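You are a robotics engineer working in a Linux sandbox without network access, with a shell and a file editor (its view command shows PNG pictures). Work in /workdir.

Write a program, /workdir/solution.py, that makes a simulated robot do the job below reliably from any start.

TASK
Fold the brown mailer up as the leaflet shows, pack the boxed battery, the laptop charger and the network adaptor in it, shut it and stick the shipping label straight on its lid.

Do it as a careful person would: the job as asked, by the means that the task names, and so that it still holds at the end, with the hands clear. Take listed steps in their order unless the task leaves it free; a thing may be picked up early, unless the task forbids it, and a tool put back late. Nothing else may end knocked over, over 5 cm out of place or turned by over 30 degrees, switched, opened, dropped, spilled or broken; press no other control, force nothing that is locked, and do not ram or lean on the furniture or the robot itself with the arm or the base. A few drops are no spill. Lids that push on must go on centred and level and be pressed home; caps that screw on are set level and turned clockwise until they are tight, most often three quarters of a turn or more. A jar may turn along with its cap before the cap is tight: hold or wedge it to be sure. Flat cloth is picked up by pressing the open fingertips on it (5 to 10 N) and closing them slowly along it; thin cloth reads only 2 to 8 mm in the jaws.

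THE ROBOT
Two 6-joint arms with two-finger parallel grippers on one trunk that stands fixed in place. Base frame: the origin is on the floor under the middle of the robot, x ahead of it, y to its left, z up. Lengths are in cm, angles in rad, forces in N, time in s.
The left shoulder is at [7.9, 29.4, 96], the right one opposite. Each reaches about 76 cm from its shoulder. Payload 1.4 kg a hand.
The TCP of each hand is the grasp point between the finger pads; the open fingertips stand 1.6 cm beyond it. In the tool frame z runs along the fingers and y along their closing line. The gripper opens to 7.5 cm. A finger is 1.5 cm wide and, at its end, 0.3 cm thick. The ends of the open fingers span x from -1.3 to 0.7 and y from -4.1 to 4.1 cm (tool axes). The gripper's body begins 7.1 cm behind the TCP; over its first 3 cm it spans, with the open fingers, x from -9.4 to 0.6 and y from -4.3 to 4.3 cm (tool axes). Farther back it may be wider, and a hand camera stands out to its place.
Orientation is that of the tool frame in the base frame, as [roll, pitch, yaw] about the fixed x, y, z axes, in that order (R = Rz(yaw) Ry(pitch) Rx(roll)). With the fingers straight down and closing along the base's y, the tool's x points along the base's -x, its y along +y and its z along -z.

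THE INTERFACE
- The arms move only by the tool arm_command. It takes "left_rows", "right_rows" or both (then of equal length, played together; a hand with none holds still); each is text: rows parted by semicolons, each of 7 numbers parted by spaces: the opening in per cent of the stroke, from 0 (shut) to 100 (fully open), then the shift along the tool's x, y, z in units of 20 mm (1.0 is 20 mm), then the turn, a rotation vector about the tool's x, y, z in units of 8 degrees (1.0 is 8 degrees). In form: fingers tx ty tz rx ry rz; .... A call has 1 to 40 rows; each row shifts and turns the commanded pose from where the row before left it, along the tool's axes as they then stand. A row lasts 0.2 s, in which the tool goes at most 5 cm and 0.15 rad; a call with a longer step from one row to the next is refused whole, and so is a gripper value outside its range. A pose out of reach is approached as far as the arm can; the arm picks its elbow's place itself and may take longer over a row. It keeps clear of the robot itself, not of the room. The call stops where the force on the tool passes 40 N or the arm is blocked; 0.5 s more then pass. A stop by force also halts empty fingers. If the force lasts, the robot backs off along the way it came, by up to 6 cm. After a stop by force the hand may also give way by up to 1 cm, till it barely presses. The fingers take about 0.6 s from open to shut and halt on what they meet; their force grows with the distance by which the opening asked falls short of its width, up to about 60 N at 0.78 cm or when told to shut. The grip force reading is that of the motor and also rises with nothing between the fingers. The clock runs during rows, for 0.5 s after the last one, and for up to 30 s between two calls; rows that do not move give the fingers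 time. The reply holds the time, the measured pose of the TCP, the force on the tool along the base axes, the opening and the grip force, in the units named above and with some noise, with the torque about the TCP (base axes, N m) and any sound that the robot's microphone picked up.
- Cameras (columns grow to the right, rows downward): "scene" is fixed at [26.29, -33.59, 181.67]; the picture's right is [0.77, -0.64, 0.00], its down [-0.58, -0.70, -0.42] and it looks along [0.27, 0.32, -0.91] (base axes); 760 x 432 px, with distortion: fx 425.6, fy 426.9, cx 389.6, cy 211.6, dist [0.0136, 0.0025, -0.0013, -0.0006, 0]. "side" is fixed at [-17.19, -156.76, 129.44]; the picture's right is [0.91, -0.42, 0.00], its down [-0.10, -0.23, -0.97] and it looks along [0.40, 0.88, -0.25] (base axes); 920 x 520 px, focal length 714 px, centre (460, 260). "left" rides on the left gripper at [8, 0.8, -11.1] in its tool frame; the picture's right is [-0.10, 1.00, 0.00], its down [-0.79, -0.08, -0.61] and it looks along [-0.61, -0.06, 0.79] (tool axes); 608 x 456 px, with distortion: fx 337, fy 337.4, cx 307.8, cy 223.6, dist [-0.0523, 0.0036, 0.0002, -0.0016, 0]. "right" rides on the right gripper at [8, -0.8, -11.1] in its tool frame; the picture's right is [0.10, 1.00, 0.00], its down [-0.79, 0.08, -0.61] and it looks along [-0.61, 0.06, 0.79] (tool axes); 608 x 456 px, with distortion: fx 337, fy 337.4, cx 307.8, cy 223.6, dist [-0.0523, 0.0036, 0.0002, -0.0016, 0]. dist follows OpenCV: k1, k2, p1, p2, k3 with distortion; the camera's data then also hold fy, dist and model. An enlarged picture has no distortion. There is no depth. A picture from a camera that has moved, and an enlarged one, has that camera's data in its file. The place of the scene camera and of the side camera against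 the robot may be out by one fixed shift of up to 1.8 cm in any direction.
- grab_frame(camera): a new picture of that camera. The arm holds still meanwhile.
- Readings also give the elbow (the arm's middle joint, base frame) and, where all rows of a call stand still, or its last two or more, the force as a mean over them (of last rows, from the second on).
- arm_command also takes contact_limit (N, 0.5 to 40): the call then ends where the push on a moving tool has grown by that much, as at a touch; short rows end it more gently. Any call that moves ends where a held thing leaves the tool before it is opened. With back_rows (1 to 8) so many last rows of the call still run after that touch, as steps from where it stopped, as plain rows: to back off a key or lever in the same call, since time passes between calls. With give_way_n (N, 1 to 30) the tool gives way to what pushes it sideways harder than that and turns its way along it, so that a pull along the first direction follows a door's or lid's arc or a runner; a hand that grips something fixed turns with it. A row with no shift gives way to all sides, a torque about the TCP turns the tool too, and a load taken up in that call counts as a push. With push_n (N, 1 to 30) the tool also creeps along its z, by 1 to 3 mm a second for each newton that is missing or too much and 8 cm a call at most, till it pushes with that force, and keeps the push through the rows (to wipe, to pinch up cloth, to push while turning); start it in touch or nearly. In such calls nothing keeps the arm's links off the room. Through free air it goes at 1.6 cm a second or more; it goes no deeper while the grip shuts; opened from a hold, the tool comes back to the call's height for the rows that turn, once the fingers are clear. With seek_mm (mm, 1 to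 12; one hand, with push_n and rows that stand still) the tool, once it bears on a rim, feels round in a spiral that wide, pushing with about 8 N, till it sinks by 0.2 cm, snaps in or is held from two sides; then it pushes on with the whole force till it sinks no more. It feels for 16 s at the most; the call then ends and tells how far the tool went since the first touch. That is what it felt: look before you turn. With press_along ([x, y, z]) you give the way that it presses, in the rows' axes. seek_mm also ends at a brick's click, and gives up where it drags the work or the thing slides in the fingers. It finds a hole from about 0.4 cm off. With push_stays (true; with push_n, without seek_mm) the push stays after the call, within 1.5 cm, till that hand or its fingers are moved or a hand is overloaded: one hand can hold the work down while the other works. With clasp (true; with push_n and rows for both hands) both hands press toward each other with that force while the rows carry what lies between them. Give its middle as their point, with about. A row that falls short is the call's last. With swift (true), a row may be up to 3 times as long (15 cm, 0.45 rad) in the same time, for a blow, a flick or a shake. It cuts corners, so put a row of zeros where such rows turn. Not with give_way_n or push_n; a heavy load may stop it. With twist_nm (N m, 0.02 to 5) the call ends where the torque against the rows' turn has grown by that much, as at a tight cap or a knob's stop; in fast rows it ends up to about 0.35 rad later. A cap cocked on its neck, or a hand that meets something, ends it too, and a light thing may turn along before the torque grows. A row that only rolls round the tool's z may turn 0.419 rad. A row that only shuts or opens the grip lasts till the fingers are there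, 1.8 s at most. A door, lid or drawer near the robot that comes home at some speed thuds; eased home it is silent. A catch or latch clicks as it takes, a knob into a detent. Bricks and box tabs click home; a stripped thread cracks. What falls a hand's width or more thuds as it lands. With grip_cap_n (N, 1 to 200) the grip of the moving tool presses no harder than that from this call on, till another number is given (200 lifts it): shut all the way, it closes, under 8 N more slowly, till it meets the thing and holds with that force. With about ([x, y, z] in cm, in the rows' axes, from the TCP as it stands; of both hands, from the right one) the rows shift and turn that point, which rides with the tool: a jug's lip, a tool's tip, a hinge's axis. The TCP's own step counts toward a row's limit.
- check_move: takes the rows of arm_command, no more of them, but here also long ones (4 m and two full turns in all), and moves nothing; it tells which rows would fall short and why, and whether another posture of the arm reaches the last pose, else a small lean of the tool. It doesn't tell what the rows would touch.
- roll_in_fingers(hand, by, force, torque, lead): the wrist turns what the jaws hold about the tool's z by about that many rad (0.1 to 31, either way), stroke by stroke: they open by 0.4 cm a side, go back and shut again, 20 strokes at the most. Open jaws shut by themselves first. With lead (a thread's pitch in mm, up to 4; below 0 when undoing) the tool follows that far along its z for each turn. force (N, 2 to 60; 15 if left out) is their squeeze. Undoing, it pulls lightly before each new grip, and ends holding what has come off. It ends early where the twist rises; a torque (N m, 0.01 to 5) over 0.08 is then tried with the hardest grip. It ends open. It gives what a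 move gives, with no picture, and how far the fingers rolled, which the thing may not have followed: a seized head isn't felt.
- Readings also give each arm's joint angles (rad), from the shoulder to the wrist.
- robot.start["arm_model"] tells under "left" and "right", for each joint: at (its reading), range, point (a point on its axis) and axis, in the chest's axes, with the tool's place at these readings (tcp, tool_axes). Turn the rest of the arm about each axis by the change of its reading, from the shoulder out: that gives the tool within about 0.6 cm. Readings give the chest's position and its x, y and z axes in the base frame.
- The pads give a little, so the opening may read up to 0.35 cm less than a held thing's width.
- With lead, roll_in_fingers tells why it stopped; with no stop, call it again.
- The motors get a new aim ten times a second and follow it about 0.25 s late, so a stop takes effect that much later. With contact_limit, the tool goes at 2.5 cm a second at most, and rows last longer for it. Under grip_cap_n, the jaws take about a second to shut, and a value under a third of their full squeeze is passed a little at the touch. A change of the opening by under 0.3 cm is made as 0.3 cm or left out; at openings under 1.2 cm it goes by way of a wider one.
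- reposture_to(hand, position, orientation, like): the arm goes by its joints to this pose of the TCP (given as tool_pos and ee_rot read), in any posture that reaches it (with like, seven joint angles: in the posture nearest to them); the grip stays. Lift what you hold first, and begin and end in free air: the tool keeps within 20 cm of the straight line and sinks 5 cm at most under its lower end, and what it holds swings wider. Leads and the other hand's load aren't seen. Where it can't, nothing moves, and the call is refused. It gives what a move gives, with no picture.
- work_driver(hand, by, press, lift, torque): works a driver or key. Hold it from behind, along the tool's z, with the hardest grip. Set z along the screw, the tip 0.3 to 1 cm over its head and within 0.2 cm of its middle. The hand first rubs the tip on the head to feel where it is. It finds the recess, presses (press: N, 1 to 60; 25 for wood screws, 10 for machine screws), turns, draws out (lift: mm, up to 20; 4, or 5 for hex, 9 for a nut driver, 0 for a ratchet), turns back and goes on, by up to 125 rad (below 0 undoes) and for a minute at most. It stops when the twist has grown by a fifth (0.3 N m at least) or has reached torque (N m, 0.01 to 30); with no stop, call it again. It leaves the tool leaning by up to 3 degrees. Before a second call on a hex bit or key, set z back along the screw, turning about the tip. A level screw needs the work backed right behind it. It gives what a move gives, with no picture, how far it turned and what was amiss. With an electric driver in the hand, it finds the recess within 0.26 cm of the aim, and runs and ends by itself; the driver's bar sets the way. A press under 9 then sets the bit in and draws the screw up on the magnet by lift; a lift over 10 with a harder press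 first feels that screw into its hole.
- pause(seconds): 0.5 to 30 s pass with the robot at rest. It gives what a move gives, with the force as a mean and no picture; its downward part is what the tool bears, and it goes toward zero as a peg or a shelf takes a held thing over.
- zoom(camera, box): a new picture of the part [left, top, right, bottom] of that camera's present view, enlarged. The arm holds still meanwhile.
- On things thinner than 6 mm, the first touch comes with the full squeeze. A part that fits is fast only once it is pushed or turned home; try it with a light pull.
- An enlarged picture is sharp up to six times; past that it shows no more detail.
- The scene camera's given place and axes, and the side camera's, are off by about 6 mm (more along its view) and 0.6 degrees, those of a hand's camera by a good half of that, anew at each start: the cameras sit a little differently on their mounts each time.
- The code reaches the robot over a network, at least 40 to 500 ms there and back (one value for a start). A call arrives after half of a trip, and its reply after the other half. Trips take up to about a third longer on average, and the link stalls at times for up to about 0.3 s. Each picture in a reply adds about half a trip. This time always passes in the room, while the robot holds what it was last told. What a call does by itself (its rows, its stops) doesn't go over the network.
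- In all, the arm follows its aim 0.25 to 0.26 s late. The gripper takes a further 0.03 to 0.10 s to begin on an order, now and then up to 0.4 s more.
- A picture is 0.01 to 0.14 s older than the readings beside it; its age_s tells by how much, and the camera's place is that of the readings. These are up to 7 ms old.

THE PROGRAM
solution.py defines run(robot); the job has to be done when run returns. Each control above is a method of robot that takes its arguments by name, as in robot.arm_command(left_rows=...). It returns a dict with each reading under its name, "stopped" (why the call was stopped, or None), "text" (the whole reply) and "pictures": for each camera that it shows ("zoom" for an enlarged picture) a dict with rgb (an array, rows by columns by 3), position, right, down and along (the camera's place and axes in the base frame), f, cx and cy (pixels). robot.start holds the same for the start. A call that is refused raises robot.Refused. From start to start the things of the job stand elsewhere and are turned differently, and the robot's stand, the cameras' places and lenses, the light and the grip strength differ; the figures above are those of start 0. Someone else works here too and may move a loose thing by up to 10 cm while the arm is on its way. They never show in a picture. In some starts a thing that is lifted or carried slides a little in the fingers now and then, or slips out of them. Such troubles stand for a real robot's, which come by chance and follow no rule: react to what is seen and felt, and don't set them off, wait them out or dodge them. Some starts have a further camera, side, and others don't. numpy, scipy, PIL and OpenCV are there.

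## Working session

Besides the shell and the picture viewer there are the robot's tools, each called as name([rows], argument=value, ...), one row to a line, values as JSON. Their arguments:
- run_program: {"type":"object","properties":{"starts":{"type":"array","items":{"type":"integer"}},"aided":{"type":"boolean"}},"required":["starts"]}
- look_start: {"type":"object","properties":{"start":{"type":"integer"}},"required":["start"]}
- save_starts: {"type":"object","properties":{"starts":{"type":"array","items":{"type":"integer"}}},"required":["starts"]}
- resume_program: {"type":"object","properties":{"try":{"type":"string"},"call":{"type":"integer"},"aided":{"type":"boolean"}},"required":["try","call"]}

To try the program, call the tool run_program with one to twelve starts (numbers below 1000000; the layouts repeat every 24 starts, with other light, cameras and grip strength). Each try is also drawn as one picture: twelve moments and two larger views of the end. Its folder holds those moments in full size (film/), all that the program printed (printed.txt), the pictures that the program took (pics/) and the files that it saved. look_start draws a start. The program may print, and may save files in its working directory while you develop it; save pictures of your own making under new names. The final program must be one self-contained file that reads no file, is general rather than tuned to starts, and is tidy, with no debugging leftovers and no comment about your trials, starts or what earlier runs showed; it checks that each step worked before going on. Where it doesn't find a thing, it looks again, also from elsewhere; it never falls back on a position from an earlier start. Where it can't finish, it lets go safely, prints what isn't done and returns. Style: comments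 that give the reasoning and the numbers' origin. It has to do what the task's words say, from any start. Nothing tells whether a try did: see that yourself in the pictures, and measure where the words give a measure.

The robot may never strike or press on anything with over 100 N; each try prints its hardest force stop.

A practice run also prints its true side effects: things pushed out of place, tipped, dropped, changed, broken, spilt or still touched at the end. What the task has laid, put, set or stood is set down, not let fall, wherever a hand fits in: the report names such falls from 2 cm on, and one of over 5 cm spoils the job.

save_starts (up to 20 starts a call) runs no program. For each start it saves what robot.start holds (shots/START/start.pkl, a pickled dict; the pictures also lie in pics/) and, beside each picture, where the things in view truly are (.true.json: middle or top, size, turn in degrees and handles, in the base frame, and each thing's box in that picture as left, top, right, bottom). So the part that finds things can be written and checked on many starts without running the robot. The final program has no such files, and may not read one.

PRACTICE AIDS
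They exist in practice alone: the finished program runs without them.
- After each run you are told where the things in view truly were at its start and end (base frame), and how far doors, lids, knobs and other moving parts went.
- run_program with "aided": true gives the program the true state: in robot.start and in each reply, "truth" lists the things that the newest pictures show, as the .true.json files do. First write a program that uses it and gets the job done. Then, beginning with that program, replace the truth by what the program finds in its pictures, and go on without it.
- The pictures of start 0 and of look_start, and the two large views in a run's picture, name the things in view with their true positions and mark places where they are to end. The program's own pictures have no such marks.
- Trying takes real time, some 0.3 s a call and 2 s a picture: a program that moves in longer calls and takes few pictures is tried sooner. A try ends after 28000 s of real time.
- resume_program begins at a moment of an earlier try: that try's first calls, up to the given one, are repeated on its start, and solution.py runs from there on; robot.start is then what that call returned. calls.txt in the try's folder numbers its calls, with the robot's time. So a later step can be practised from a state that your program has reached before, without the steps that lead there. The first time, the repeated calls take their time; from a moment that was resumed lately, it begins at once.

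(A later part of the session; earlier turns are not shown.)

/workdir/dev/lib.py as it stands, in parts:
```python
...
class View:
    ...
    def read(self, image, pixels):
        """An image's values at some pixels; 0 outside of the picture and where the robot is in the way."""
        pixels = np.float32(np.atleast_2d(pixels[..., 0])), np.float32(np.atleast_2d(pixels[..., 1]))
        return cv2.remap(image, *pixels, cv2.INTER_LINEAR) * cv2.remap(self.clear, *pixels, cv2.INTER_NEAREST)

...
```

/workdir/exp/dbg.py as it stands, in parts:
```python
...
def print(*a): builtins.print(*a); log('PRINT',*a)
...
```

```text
truly, at the start (base frame, cm): brown mailer middle [36.9, -7.4, 74.1], turned -110.0 degrees; boxed battery middle [37.4, 27.7, 74.8], turned -160.0 degrees; brown mailer inside top [37.3, -7.6, 74.3], turned -110.0 degrees; laptop charger middle [54.7, 22.6, 75.1], turned 133.0 degrees; network adaptor middle [35.6, -50.8, 74.8], turned -155.0 degrees; shipping label middle [56.0, -42.2, 81.5], turned -63.0 degrees; brown mailer right outer wall middle [32.0, -20.5, 74.1], turned to -0.0 degrees (shut 90.0, open 0.0); brown mailer right wall top middle [30.7, -24.3, 74.1], turned to 0.0 degrees (shut 90.0, open 0.0); brown mailer right back ear middle [40.6, -21.7, 74.1], turned to 0.0 degrees (shut 90.0, open 0.0); brown mailer right inner wall middle [29.3, -27.9, 74.1], turned to 0.0 degrees (shut 90.0, open 0.0); brown mailer right front ear middle [24.8, -15.9, 74.1], turned to -0.0 degrees (shut 90.0, open 0.0); brown mailer back wall middle [45.0, -10.4, 74.1], turned to -0.0 degrees (shut 90.0, open 0.0); brown mailer right lid wing middle [48.5, -24.4, 74.1], turned to 0.0 degrees (shut 90.0, open 0.0); brown mailer front wall middle [28.9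, -4.4, 74.1], turned to -0.0 degrees (shut 90.0, open 0.0); brown mailer lid middle [52.8, -13.3, 74.1], turned to -0.0 degrees (shut 90.0, open 0.0); brown mailer left back ear middle [49.0, 1.0, 74.1], turned to 0.0 degrees (shut 90.0, open 0.0)
truly, at the end (base frame, cm): brown mailer middle [36.2, 0.1, 74.1], turned -89.0 degrees; boxed battery middle [36.5, 0.4, 75.1], turned 91.0 degrees; brown mailer inside top [36.6, 0.1, 74.3], turned -89.0 degrees; laptop charger middle [36.2, 2.6, 77.1], turned -90.0 degrees; network adaptor middle [35.9, -5.4, 76.8], turned -179.0 degrees; shipping label middle [35.8, -0.9, 81.4], turned -87.0 degrees; brown mailer left wall top middle [36.0, 10.1, 81.5], turned to 89.5 degrees (shut 90.0, open 0.0); brown mailer right wall top middle [36.3, -9.9, 81.4], turned to 90.5 degrees (shut 90.0, open 0.0); brown mailer left front ear middle [33.3, 10.0, 77.7], turned to 89.4 degrees (shut 90.0, open 0.0); brown mailer left outer wall middle [36.0, 10.4, 77.8], turned to 89.6 degrees (shut 90.0, open 0.0); brown mailer left inner wall middle [36.1, 9.7, 77.9], turned to 90.0 degrees (shut 90.0, open 0.0); brown mailer left lid wing middle [36.3, 9.3, 78.6], turned to 89.2 degrees (shut 90.0, open 0.0); brown mailer right front ear middle [33.6, -10.0, 77.7], turned to 89.4 degrees (shut 90.0, open 0.0); brown mailer right outer wall middle [36.3, -10.3, 77.8], turned to 89.6 degrees (shut 90.0, open 0.0); brown mailer left back ear middle [38.7, 10.1, 77.6], turned to 89.4 degrees (shut 90.0, open 0.0); brown mailer right inner wall middle [36.3, -9.6, 77.9], turned to 89.0 degrees (shut 90.0, open 0.0)
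truly, parts that move: brown mailer right outer wall turns from 90 (shut) to 0 (open) degrees: -0 at the start, -0.1 to 90.3 on the way, 89.6 at the end; brown mailer right wall top turns from 90 (shut) to 0 (open) degrees: 0 at the start, -0.4 to 93 on the way, 90.5 at the end; brown mailer right back ear turns from 90 (shut) to 0 (open) degrees: 0 at the start, -31.7 to 142.8 on the way, 89.4 at the end; brown mailer right inner wall turns from 90 (shut) to 0 (open) degrees: 0 at the start, 0 to 110 on the way, 89 at the end; brown mailer right front ear turns from 90 (shut) to 0 (open) degrees: -0 at the start, -7.1 to 150.4 on the way, 89.4 at the end; brown mailer back wall turns from 90 (shut) to 0 (open) degrees: -0 at the start, -0 to 149.6 on the way, 91 at the end; brown mailer right lid wing turns from 90 (shut) to 0 (open) degrees: 0 at the start, -0.1 to 120.9 on the way, 89.2 at the end; brown mailer front wall turns from 90 (shut) to 0 (open) degrees: -0 at the start, -0 to 140 on the way, 89.3 at the end
Done: find the things.
Done: fold up the front and back walls.
Done: fold in the ears.
Done: fold and lock the end walls.
Done: pack the three items.
Done: shut the mailer.
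Done: stick on the label.

start 189: the program ran to its end; ended at 1734 s after 729 calls; force stops 0; side effects: none; picture: runs/178_start189/film.png
truly, at the start (base frame, cm): brown mailer middle [43.4, -4.5, 74.1], turned -93.0 degrees; boxed battery middle [51.1, 34.3, 74.8], turned -162.0 degrees; brown mailer inside top [43.8, -4.5, 74.3], turned -93.0 degrees; laptop charger middle [67.2, 39.2, 75.1], turned 41.0 degrees; network adaptor middle [51.5, -43.3, 74.8], turned -47.0 degrees; shipping label middle [69.8, -31.0, 81.5], turned -102.0 degrees; brown mailer right front ear middle [34.3, -16.2, 74.1], turned to -0.0 degrees (shut 90.0, open 0.0); brown mailer right outer wall middle [42.6, -18.5, 74.1], turned to -0.0 degrees (shut 90.0, open 0.0); brown mailer right wall top middle [42.4, -22.5, 74.1], turned to 0.0 degrees (shut 90.0, open 0.0); brown mailer right inner wall middle [42.1, -26.4, 74.1], turned to 0.0 degrees (shut 90.0, open 0.0); brown mailer front wall middle [34.9, -4.0, 74.1], turned to -0.0 degrees (shut 90.0, open 0.0); brown mailer right back ear middle [51.1, -17.1, 74.1], turned to 0.0 degrees (shut 90.0, open 0.0); brown mailer back wall middle [52.0, -5.0, 74.1], turned to -0.0 degrees (shut 90.0, open 0.0); brown mailer right lid wing middle [59.5, -17.3, 74.1], turned to 0.0 degrees (shut 90.0, open 0.0); brown mailer left front ear middle [35.7, 8.1, 74.1], turned to -0.0 degrees (shut 90.0, open 0.0); brown mailer lid middle [60.3, -5.5, 74.1], turned to -0.0 degrees (shut 90.0, open 0.0)
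truly, at the end (base frame, cm): brown mailer middle [41.3, 0.9, 74.1], turned -90.0 degrees; boxed battery middle [41.2, 1.1, 75.1], turned 90.0 degrees; brown mailer inside top [41.7, 0.9, 74.3], turned -90.0 degrees; laptop charger middle [41.3, 3.4, 77.1], turned -90.0 degrees; network adaptor middle [41.8, -4.2, 76.8], turned 0.0 degrees; shipping label middle [41.1, -0.4, 81.4], turned -88.0 degrees; brown mailer left wall top middle [41.2, 10.9, 81.4], turned to 90.5 degrees (shut 90.0, open 0.0); brown mailer right wall top middle [41.3, -9.2, 81.4], turned to 91.4 degrees (shut 90.0, open 0.0); brown mailer left front ear middle [38.4, 10.9, 77.7], turned to 89.4 degrees (shut 90.0, open 0.0); brown mailer right front ear middle [38.5, -9.2, 77.7], turned to 89.4 degrees (shut 90.0, open 0.0); brown mailer left outer wall middle [41.2, 11.2, 77.8], turned to 89.6 degrees (shut 90.0, open 0.0); brown mailer right outer wall middle [41.3, -9.5, 77.8], turned to 89.6 degrees (shut 90.0, open 0.0); brown mailer left inner wall middle [41.2, 10.5, 77.9], turned to 88.9 degrees (shut 90.0, open 0.0); brown mailer left lid wing middle [41.5, 10.1, 78.6], turned to 89.2 degrees (shut 90.0, open 0.0); brown mailer right inner wall middle [41.3, -8.8, 77.9], turned to 88.0 degrees (shut 90.0, open 0.0); brown mailer right lid wing middle [41.6, -8.4, 78.6], turned to 89.2 degrees (shut 90.0, open 0.0)
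truly, parts that move: brown mailer right front ear turns from 90 (shut) to 0 (open) degrees: -0 at the start, -10.2 to 153 on the way, 89.4 at the end; brown mailer right outer wall turns from 90 (shut) to 0 (open) degrees: -0 at the start, -0.1 to 90.3 on the way, 89.6 at the end; brown mailer right wall top turns from 90 (shut) to 0 (open) degrees: 0 at the start, -0.4 to 91.7 on the way, 91.4 at the end; brown mailer right inner wall turns from 90 (shut) to 0 (open) degrees: 0 at the start, 0 to 111.9 on the way, 88 at the end; brown mailer front wall turns from 90 (shut) to 0 (open) degrees: -0 at the start, -0 to 141.4 on the way, 89.3 at the end; brown mailer right back ear turns from 90 (shut) to 0 (open) degrees: 0 at the start, -27.8 to 156.6 on the way, 89.4 at the end; brown mailer back wall turns from 90 (shut) to 0 (open) degrees: -0 at the start, -0 to 148.4 on the way, 91 at the end; brown mailer right lid wing turns from 90 (shut) to 0 (open) degrees: 0 at the start, -0.6 to 125.4 on the way, 89.2 at the end
Done: find the things.
Done: fold up the front and back walls.
Done: fold in the ears.
Done: fold and lock the end walls.
Done: pack the three items.
Done: shut the mailer.
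Done: stick on the label.

start 190: the program ran to its end; ended at 1867 s after 841 calls; force stops 0; side effects: none; picture: runs/178_start190/film.png
truly, at the start (base frame, cm): brown mailer middle [36.0, -4.2, 74.1], turned -111.0 degrees; boxed battery middle [33.9, 33.5, 74.8], turned -35.0 degrees; brown mailer inside top [36.4, -4.4, 74.3], turned -111.0 degrees; laptop charger middle [27.2, 18.0, 75.1], turned -158.0 degrees; network adaptor middle [30.6, -44.8, 74.8], turned -108.0 degrees; shipping label middle [47.5, -42.2, 81.5], turned -56.0 degrees; brown mailer right inner wall middle [28.2, -24.6, 74.1], turned to 0.0 degrees (shut 90.0, open 0.0); brown mailer right wall top middle [29.6, -21.0, 74.1], turned to 0.0 degrees (shut 90.0, open 0.0); brown mailer right outer wall middle [31.0, -17.3, 74.1], turned to -0.0 degrees (shut 90.0, open 0.0); brown mailer left front ear middle [32.6, 10.1, 74.1], turned to -0.0 degrees (shut 90.0, open 0.0); brown mailer front wall middle [28.1, -1.2, 74.1], turned to -0.0 degrees (shut 90.0, open 0.0); brown mailer right back ear middle [39.5, -18.6, 74.1], turned to 0.0 degrees (shut 90.0, open 0.0); brown mailer right front ear middle [23.8, -12.6, 74.1], turned to -0.0 degrees (shut 90.0, open 0.0); brown mailer left outer wall middle [41.1, 8.9, 74.1], turned to -0.0 degrees (shut 90.0, open 0.0); brown mailer right lid wing middle [47.5, -21.3, 74.1], turned to 0.0 degrees (shut 90.0, open 0.0); brown mailer left wall top middle [42.5, 12.6, 74.1], turned to 0.0 degrees (shut 90.0, open 0.0)
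truly, at the end (base frame, cm): brown mailer middle [45.9, -3.0, 74.1], turned -76.0 degrees; boxed battery middle [45.8, -2.8, 75.1], turned 103.0 degrees; brown mailer inside top [46.3, -2.9, 74.3], turned -76.0 degrees; laptop charger middle [45.1, -0.6, 77.1], turned 103.0 degrees; network adaptor middle [46.5, -8.1, 76.8], turned -166.0 degrees; shipping label middle [45.7, -4.5, 81.4], turned -77.0 degrees; label feeder middle [51.3, -39.7, 77.7], turned -56.0 degrees; brown mailer right front ear middle [45.6, -13.4, 77.7], turned to 89.4 degrees (shut 90.0, open 0.0); brown mailer right wall top middle [48.3, -12.8, 81.5], turned to 90.2 degrees (shut 90.0, open 0.0); brown mailer left wall top middle [43.5, 6.7, 81.4], turned to 90.4 degrees (shut 90.0, open 0.0); brown mailer right outer wall middle [48.4, -13.1, 77.8], turned to 89.6 degrees (shut 90.0, open 0.0); brown mailer right inner wall middle [48.2, -12.4, 77.9], turned to 89.3 degrees (shut 90.0, open 0.0); brown mailer right lid wing middle [48.4, -11.9, 78.6], turned to 89.2 degrees (shut 90.0, open 0.0); brown mailer left front ear middle [40.8, 6.0, 77.7], turned to 89.4 degrees (shut 90.0, open 0.0); brown mailer left outer wall middle [43.5, 7.0, 77.8], turned to 89.6 degrees (shut 90.0, open 0.0); brown mailer left inner wall middle [43.6, 6.3, 77.9], turned to 89.0 degrees (shut 90.0, open 0.0)
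truly, parts that move: brown mailer right inner wall turns from 90 (shut) to 0 (open) degrees: 0 at the start, 0 to 110.2 on the way, 89.3 at the end; brown mailer right wall top turns from 90 (shut) to 0 (open) degrees: 0 at the start, 0 to 92.7 on the way, 90.2 at the end; brown mailer right outer wall turns from 90 (shut) to 0 (open) degrees: -0 at the start, -0 to 90.3 on the way, 89.6 at the end; brown mailer left front ear turns from 90 (shut) to 0 (open) degrees: -0 at the start, -12.2 to 146.1 on the way, 89.4 at the end; brown mailer front wall turns from 90 (shut) to 0 (open) degrees: -0 at the start, -0 to 142.3 on the way, 89.3 at the end; brown mailer right back ear turns from 90 (shut) to 0 (open) degrees: 0 at the start, -29.5 to 168.7 on the way, 90 at the end; brown mailer right front ear turns from 90 (shut) to 0 (open) degrees: -0 at the start, -12.2 to 150.5 on the way, 89.4 at the end; brown mailer left outer wall turns from 90 (shut) to 0 (open) degrees: -0 at the start, -0.1 to 90.3 on the way, 89.6 at the end
Done: find the things.
Done: fold up the front and back walls.
Done: fold in the ears.
Done: fold and lock the end walls.
Setback: the adaptor has been moved.
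Still to do: pack the adaptor.
Done: pack the three items.
Done: shut the mailer.
Done: stick on the label.

start 191: the program ran to its end; ended at 1725 s after 785 calls; force stops 0; side effects: none; picture: runs/178_start191/film.png
truly, at the start (base frame, cm): brown mailer middle [36.4, -7.2, 74.1], turned -80.0 degrees; boxed battery middle [55.2, 22.4, 74.8], turned -170.0 degrees; brown mailer inside top [36.8, -7.1, 74.3], turned -80.0 degrees; laptop charger middle [33.2, 30.5, 75.1], turned 22.0 degrees; network adaptor middle [30.6, -36.5, 74.8], turned -91.0 degrees; shipping label middle [37.4, -45.7, 81.5], turned -94.0 degrees; brown mailer left front ear middle [26.0, 3.3, 74.1], turned to -0.0 degrees (shut 90.0, open 0.0); brown mailer left outer wall middle [33.9, 6.6, 74.1], turned to -0.0 degrees (shut 90.0, open 0.0); brown mailer left wall top middle [33.2, 10.5, 74.1], turned to 0.0 degrees (shut 90.0, open 0.0); brown mailer right front ear middle [30.3, -20.6, 74.1], turned to -0.0 degrees (shut 90.0, open 0.0); brown mailer left inner wall middle [32.5, 14.4, 74.1], turned to 0.0 degrees (shut 90.0, open 0.0); brown mailer right outer wall middle [38.9, -20.9, 74.1], turned to -0.0 degrees (shut 90.0, open 0.0); brown mailer front wall middle [28.0, -8.7, 74.1], turned to -0.0 degrees (shut 90.0, open 0.0); brown mailer right wall top middle [39.6, -24.9, 74.1], turned to 0.0 degrees (shut 90.0, open 0.0); brown mailer right inner wall middle [40.3, -28.7, 74.1], turned to 0.0 degrees (shut 90.0, open 0.0); brown mailer left back ear middle [42.5, 6.3, 74.1], turned to 0.0 degrees (shut 90.0, open 0.0)
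truly, at the end (base frame, cm): brown mailer middle [36.4, 0.5, 74.1], turned -87.0 degrees; boxed battery middle [36.5, 0.7, 75.1], turned -86.0 degrees; brown mailer inside top [36.8, 0.5, 74.3], turned -87.0 degrees; laptop charger middle [36.3, 2.9, 77.1], turned -87.0 degrees; network adaptor middle [36.9, -4.6, 76.8], turned 3.0 degrees; shipping label middle [35.9, -0.9, 81.4], turned -84.0 degrees; label feeder middle [41.9, -46.0, 77.7], turned -94.0 degrees; brown mailer left wall top middle [35.8, 10.5, 81.4], turned to 90.6 degrees (shut 90.0, open 0.0); brown mailer right wall top middle [37.0, -9.5, 81.5], turned to 89.9 degrees (shut 90.0, open 0.0); brown mailer left front ear middle [33.0, 10.3, 77.7], turned to 89.4 degrees (shut 90.0, open 0.0); brown mailer left outer wall middle [35.7, 10.8, 77.8], turned to 89.6 degrees (shut 90.0, open 0.0); brown mailer left lid wing middle [36.1, 9.7, 78.6], turned to 89.2 degrees (shut 90.0, open 0.0); brown mailer left inner wall middle [35.8, 10.1, 77.9], turned to 88.8 degrees (shut 90.0, open 0.0); brown mailer right front ear middle [34.2, -9.7, 77.7], turned to 89.4 degrees (shut 90.0, open 0.0); brown mailer left back ear middle [38.4, 10.7, 77.6], turned to 89.4 degrees (shut 90.0, open 0.0); brown mailer right outer wall middle [37.0, -9.8, 77.8], turned to 89.6 degrees (shut 90.0, open 0.0)
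truly, parts that move: brown mailer left front ear turns from 90 (shut) to 0 (open) degrees: -0 at the start, -8.3 to 149.9 on the way, 89.4 at the end; brown mailer left outer wall turns from 90 (shut) to 0 (open) degrees: -0 at the start, -0.1 to 90.3 on the way, 89.6 at the end; brown mailer left wall top turns from 90 (shut) to 0 (open) degrees: 0 at the start, -0.4 to 97.5 on the way, 90.6 at the end; brown mailer right front ear turns from 90 (shut) to 0 (open) degrees: -0 at the start, -8.3 to 155.8 on the way, 89.4 at the end; brown mailer left inner wall turns from 90 (shut) to 0 (open) degrees: 0 at the start, 0 to 110.3 on the way, 88.8 at the end; brown mailer right outer wall turns from 90 (shut) to 0 (open) degrees: -0 at the start, -0 to 90.3 on the way, 89.6 at the end; brown mailer front wall turns from 90 (shut) to 0 (open) degrees: -0 at the start, -0 to 140.5 on the way, 89.3 at the end; brown mailer right wall top turns from 90 (shut) to 0 (open) degrees: 0 at the start, -0.5 to 92.3 on the way, 89.9 at the end
Done: find the things.
Done: fold up the front and back walls.
Done: fold in the ears.
Done: fold and lock the end walls.
Done: pack the three items.
Done: shut the mailer.
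Done: stick on the label.
```

```bash
cd /workdir; cmp solution.py old/solution_178.py && echo same; ls runs | tail -15; ls runs/178_start184 runs/178_start184/film; ls runs/178_start184/pics | tail -60; cat dev/grid.py
```

```text
same
177_start146
177_start159
177_start164
178_start180
178_start181
178_start182
178_start183
178_start184
178_start185
178_start186
178_start187
178_start188
178_start189
178_start190
178_start191
runs/178_start184:
calls.txt
film
film.png
pics
printed.txt
solution.py

runs/178_start184/film:
00_0s.png
01_39s.png
02_119s.png
03_174s.png
04_328s.png
05_516s.png
06_716s.png
07_886s.png
08_1224s.png
09_1433s.png
10_1778s.png
11_1949s.png
731_left.json
731_left.png
740_zoom.json
740_zoom.png
747_zoom.json
747_zoom.png
752_zoom.json
752_zoom.png
756_left.json
756_left.png
760_right.json
760_right.png
797_zoom.json
797_zoom.png
800_right.json
800_right.png
803_right.json
803_right.png
809_zoom.json
809_zoom.png
812_left.json
812_left.png
816_right.json
816_right.png
829_zoom.json
829_zoom.png
833_left.json
833_left.png
836_left.json
836_left.png
842_zoom.json
842_zoom.png
845_left.json
845_left.png
849_right.json
849_right.png
868_zoom.json
868_zoom.png
872_left.json
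872_left.png
876_right.json
876_right.png
884_zoom.json
884_zoom.png
891_zoom.json
891_zoom.png
894_right.json
894_right.png
909_zoom.json
909_zoom.png
912_left.json
912_left.png
923_zoom.json
923_zoom.png
924_zoom.json
924_zoom.png
936_zoom.json
936_zoom.png
937_zoom.json
937_zoom.png
import sys,glob,cv2,numpy as np
fs=[f for a in sys.argv[3:] for f in sorted(glob.glob(a))]; W,n=int(sys.argv[1]),int(sys.argv[2]); ims=[]
for f in fs:
    i=cv2.imread(f); i=cv2.resize(i,(W,W*3//4),interpolation=cv2.INTER_AREA); cv2.putText(i,f.split('/')[-1][:-4],(4,16),0,.5,(0,255,255),1); ims.append(i)
ims+=[ims[0]*0]*(-len(ims)%n); cv2.imwrite('/workdir/pics/sheet.png',np.vstack([np.hstack(ims[i:i+n]) for i in range(0,len(ims),n)]))
```

```bash
cd /workdir; cat runs/178_start184/printed.txt; for s in 180 181 182 183 184 185 186 187 188 189 190 191; do ls runs/178_start$s/pics/*zoom.png | sort -V | tail -1; done > /tmp/last.txt; cat /tmp/last.txt; python3 dev/grid.py 500 4 $(cat /tmp/last.txt)
```

```text
Done: find the things.
Done: fold up the front and back walls.
Done: fold in the ears.
Still to do: lock the right wall.
Done: fold and lock the end walls.
Done: pack the three items.
Done: shut the mailer.
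Done: stick on the label.
runs/178_start180/pics/857_zoom.png
runs/178_start181/pics/788_zoom.png
runs/178_start182/pics/869_zoom.png
runs/178_start183/pics/870_zoom.png
runs/178_start184/pics/937_zoom.png
runs/178_start185/pics/946_zoom.png
runs/178_start186/pics/873_zoom.png
runs/178_start187/pics/941_zoom.png
runs/178_start188/pics/816_zoom.png
runs/178_start189/pics/793_zoom.png
runs/178_start190/pics/906_zoom.png
runs/178_start191/pics/846_zoom.png
```

View /workdir/pics/sheet.png

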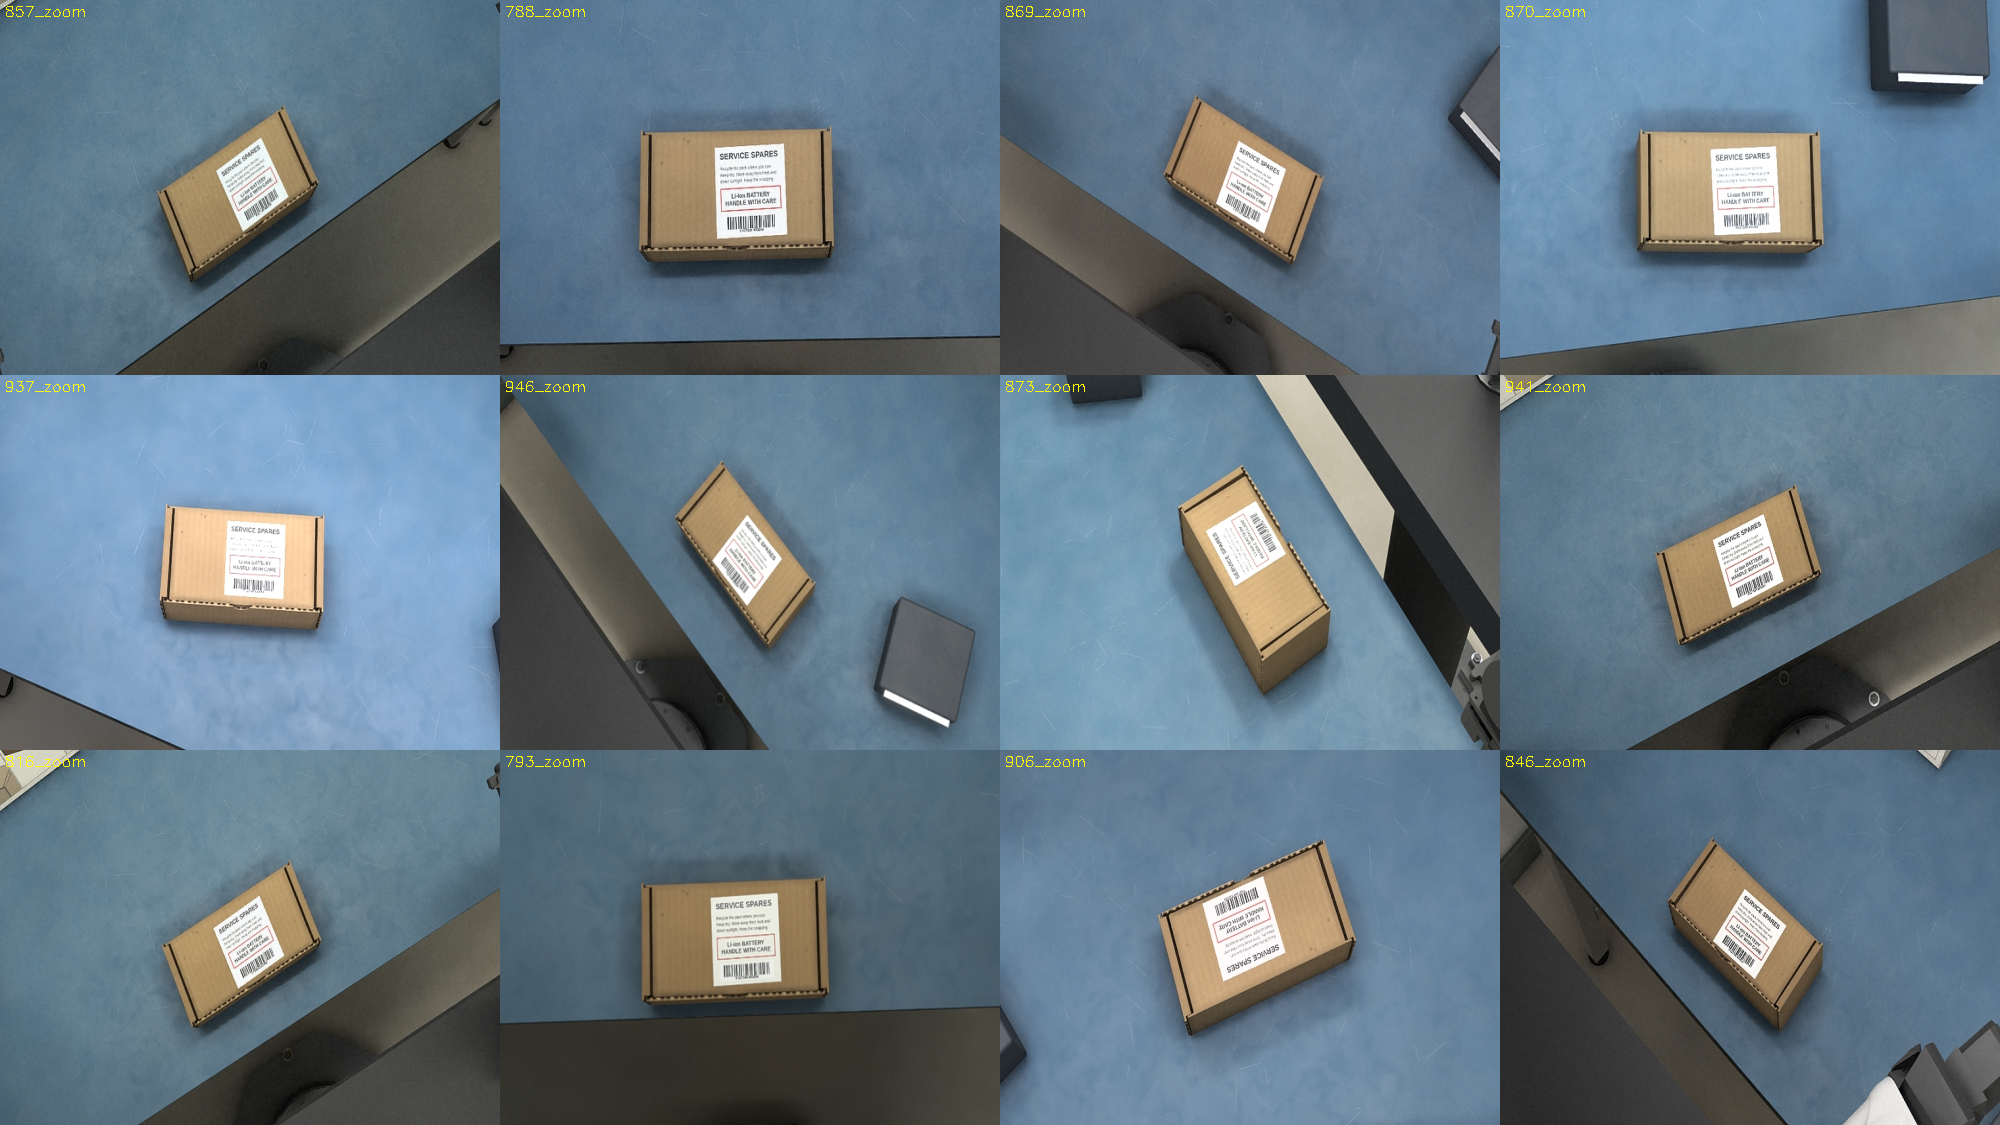

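View /workdir/runs/178_start184/film.png

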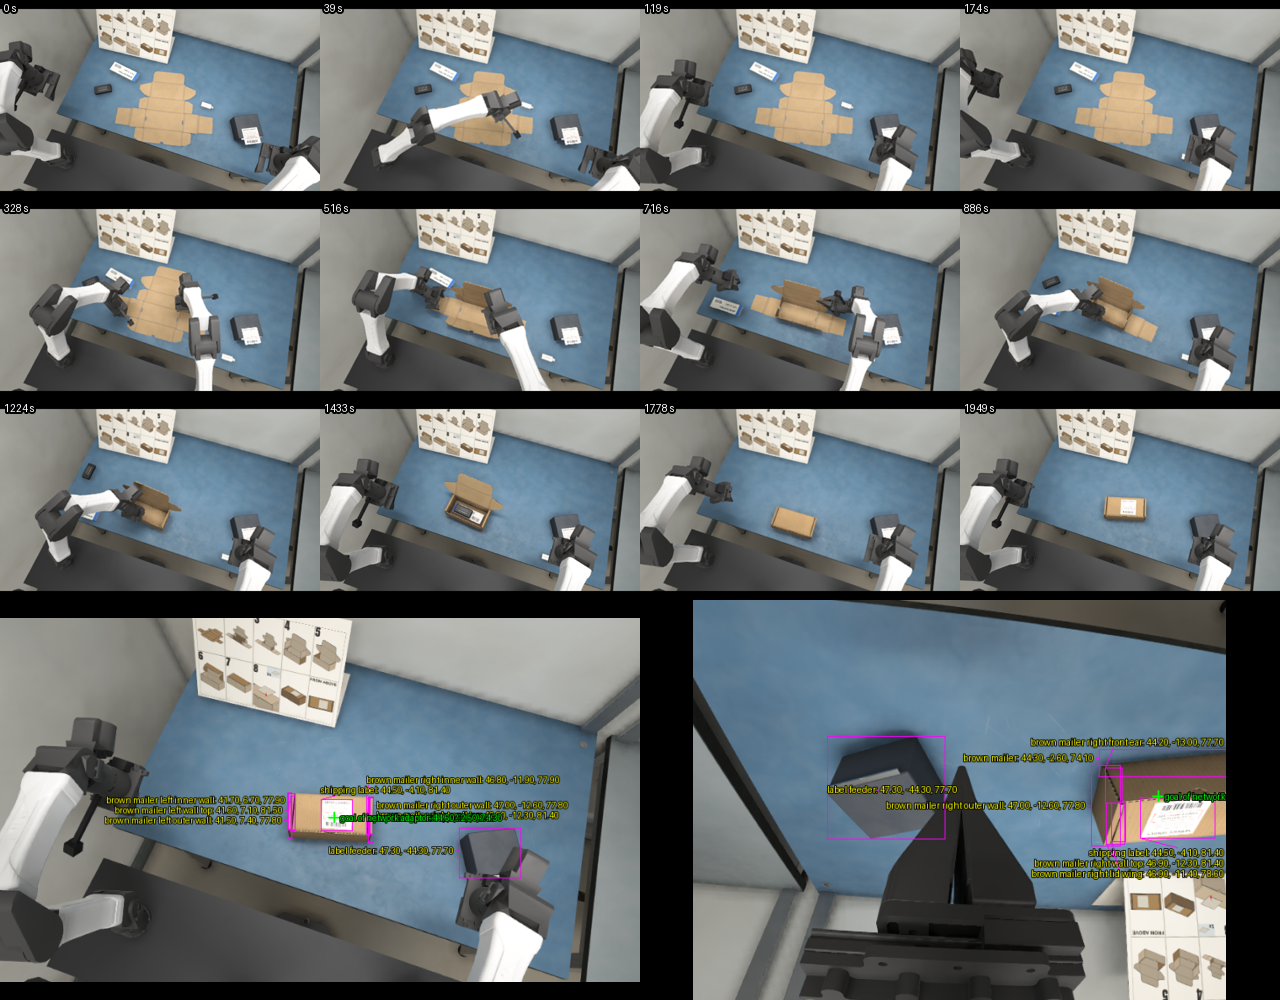

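```bash
cd /workdir; python3 - <<'E'
import re,glob
L=open('runs/178_start184/calls.txt').read().splitlines()
for l in L:
    if ('zoom' in l or 'grab' in l):
        m=re.match(r'\s*(\d+)',l)
        if m and 640<int(m.group(1))<810: print(l[:130])
E
python3 dev/grid.py 400 5 $(ls runs/178_start184/pics/*zoom.png | sort -V | awk -F/ '{n=$NF+0; if(n>640&&n<845)print}')
```

```text
645 1429.6 s zoom
646 1430.3 s zoom
649 1432.9 s grab_frame
650 1433.2 s zoom
651 1433.4 s zoom
654 1438.9 s grab_frame
657 1444.1 s grab_frame
662 1449.3 s grab_frame
669 1464.9 s zoom
672 1469.0 s grab_frame
681 1485.4 s zoom
688 1503.1 s zoom
693 1513.9 s zoom
696 1519.4 s grab_frame
700 1528.8 s grab_frame
736 1605.4 s zoom
739 1610.9 s grab_frame
742 1615.2 s grab_frame
748 1629.6 s zoom
751 1635.2 s grab_frame
755 1644.5 s grab_frame
768 1683.0 s zoom
771 1688.5 s grab_frame
774 1693.0 s grab_frame
780 1707.5 s zoom
783 1713.0 s grab_frame
787 1722.4 s grab_frame
806 1773.5 s zoom
809 1779.0 s grab_frame
```

View /workdir/pics/sheet.png

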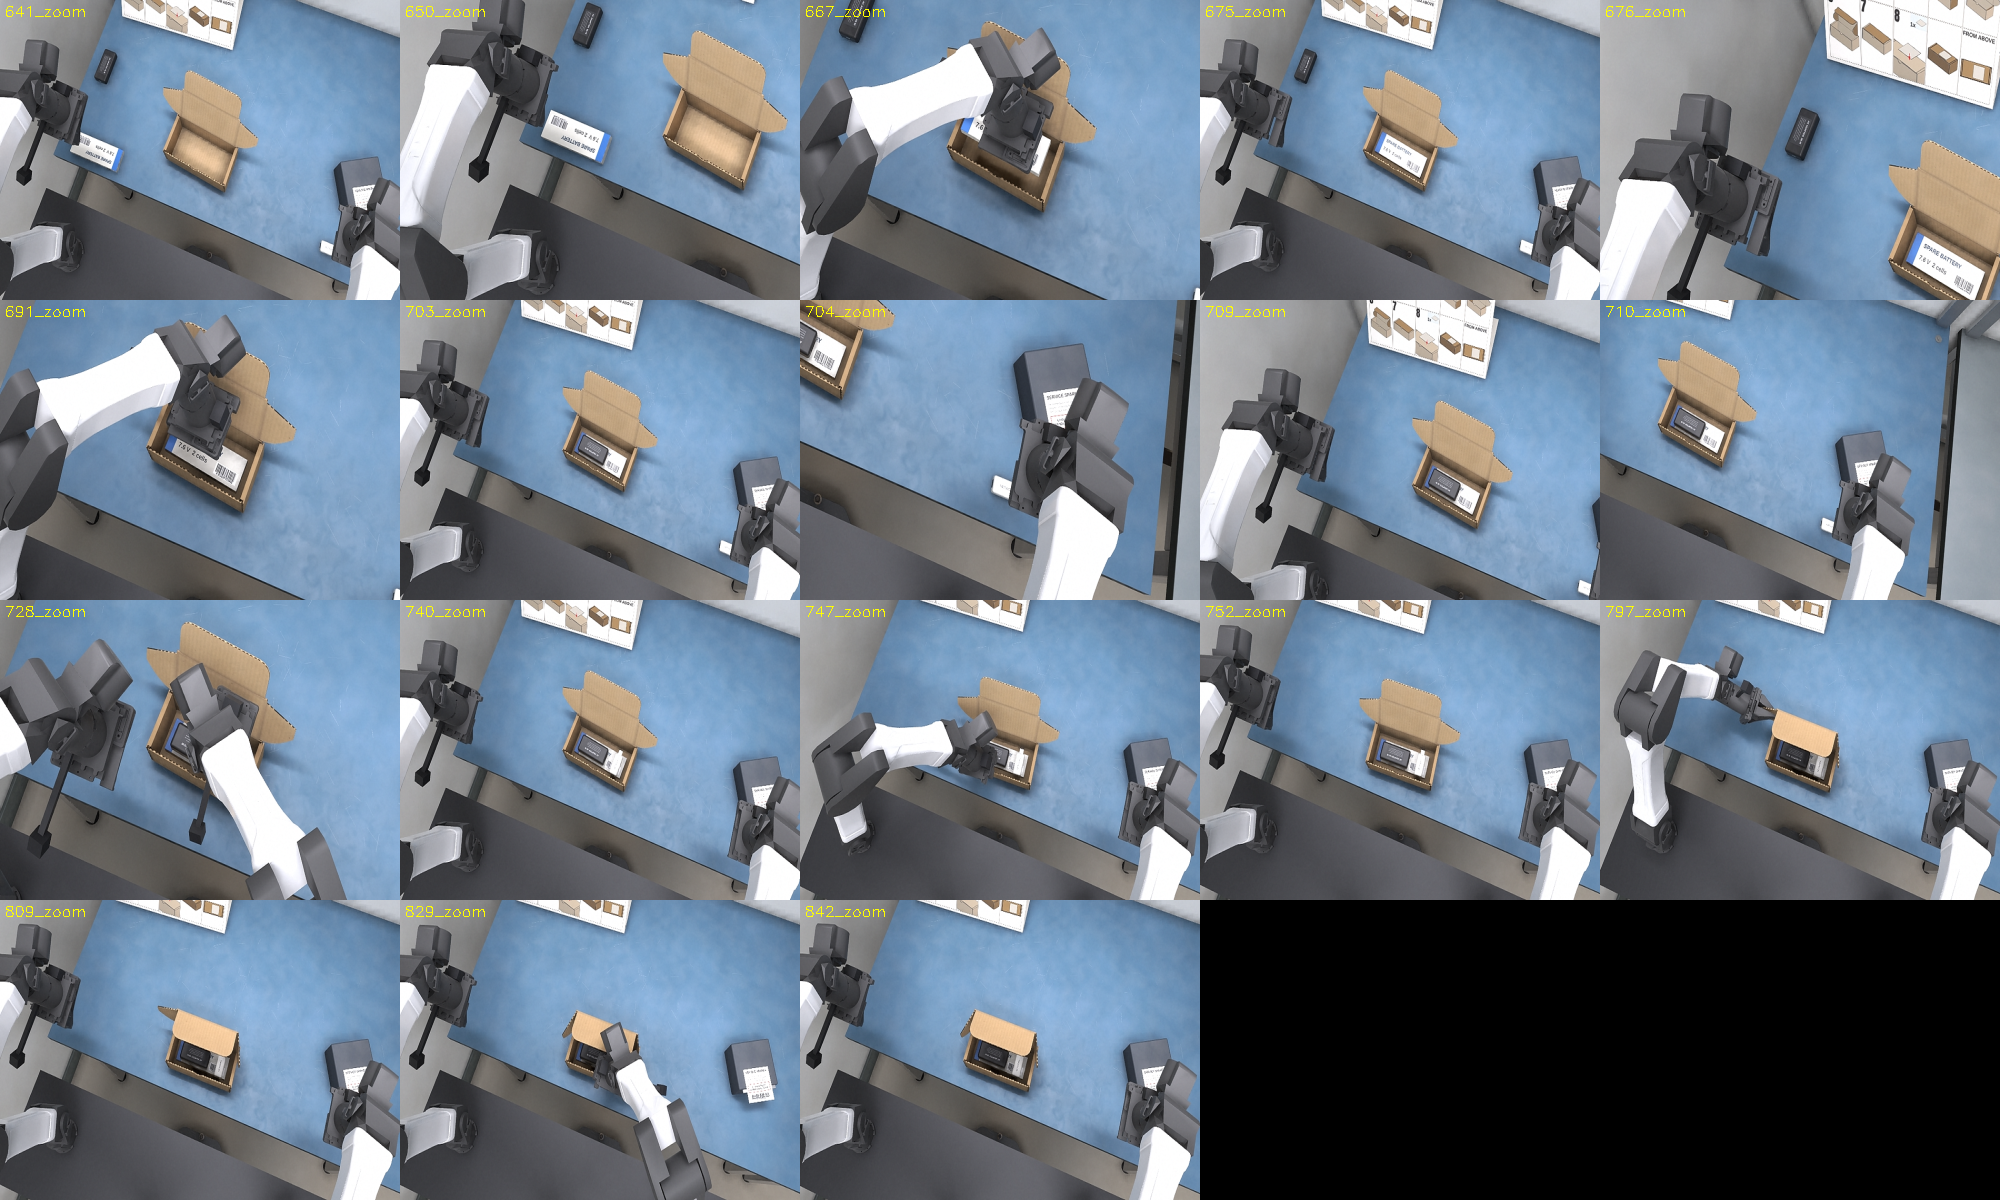

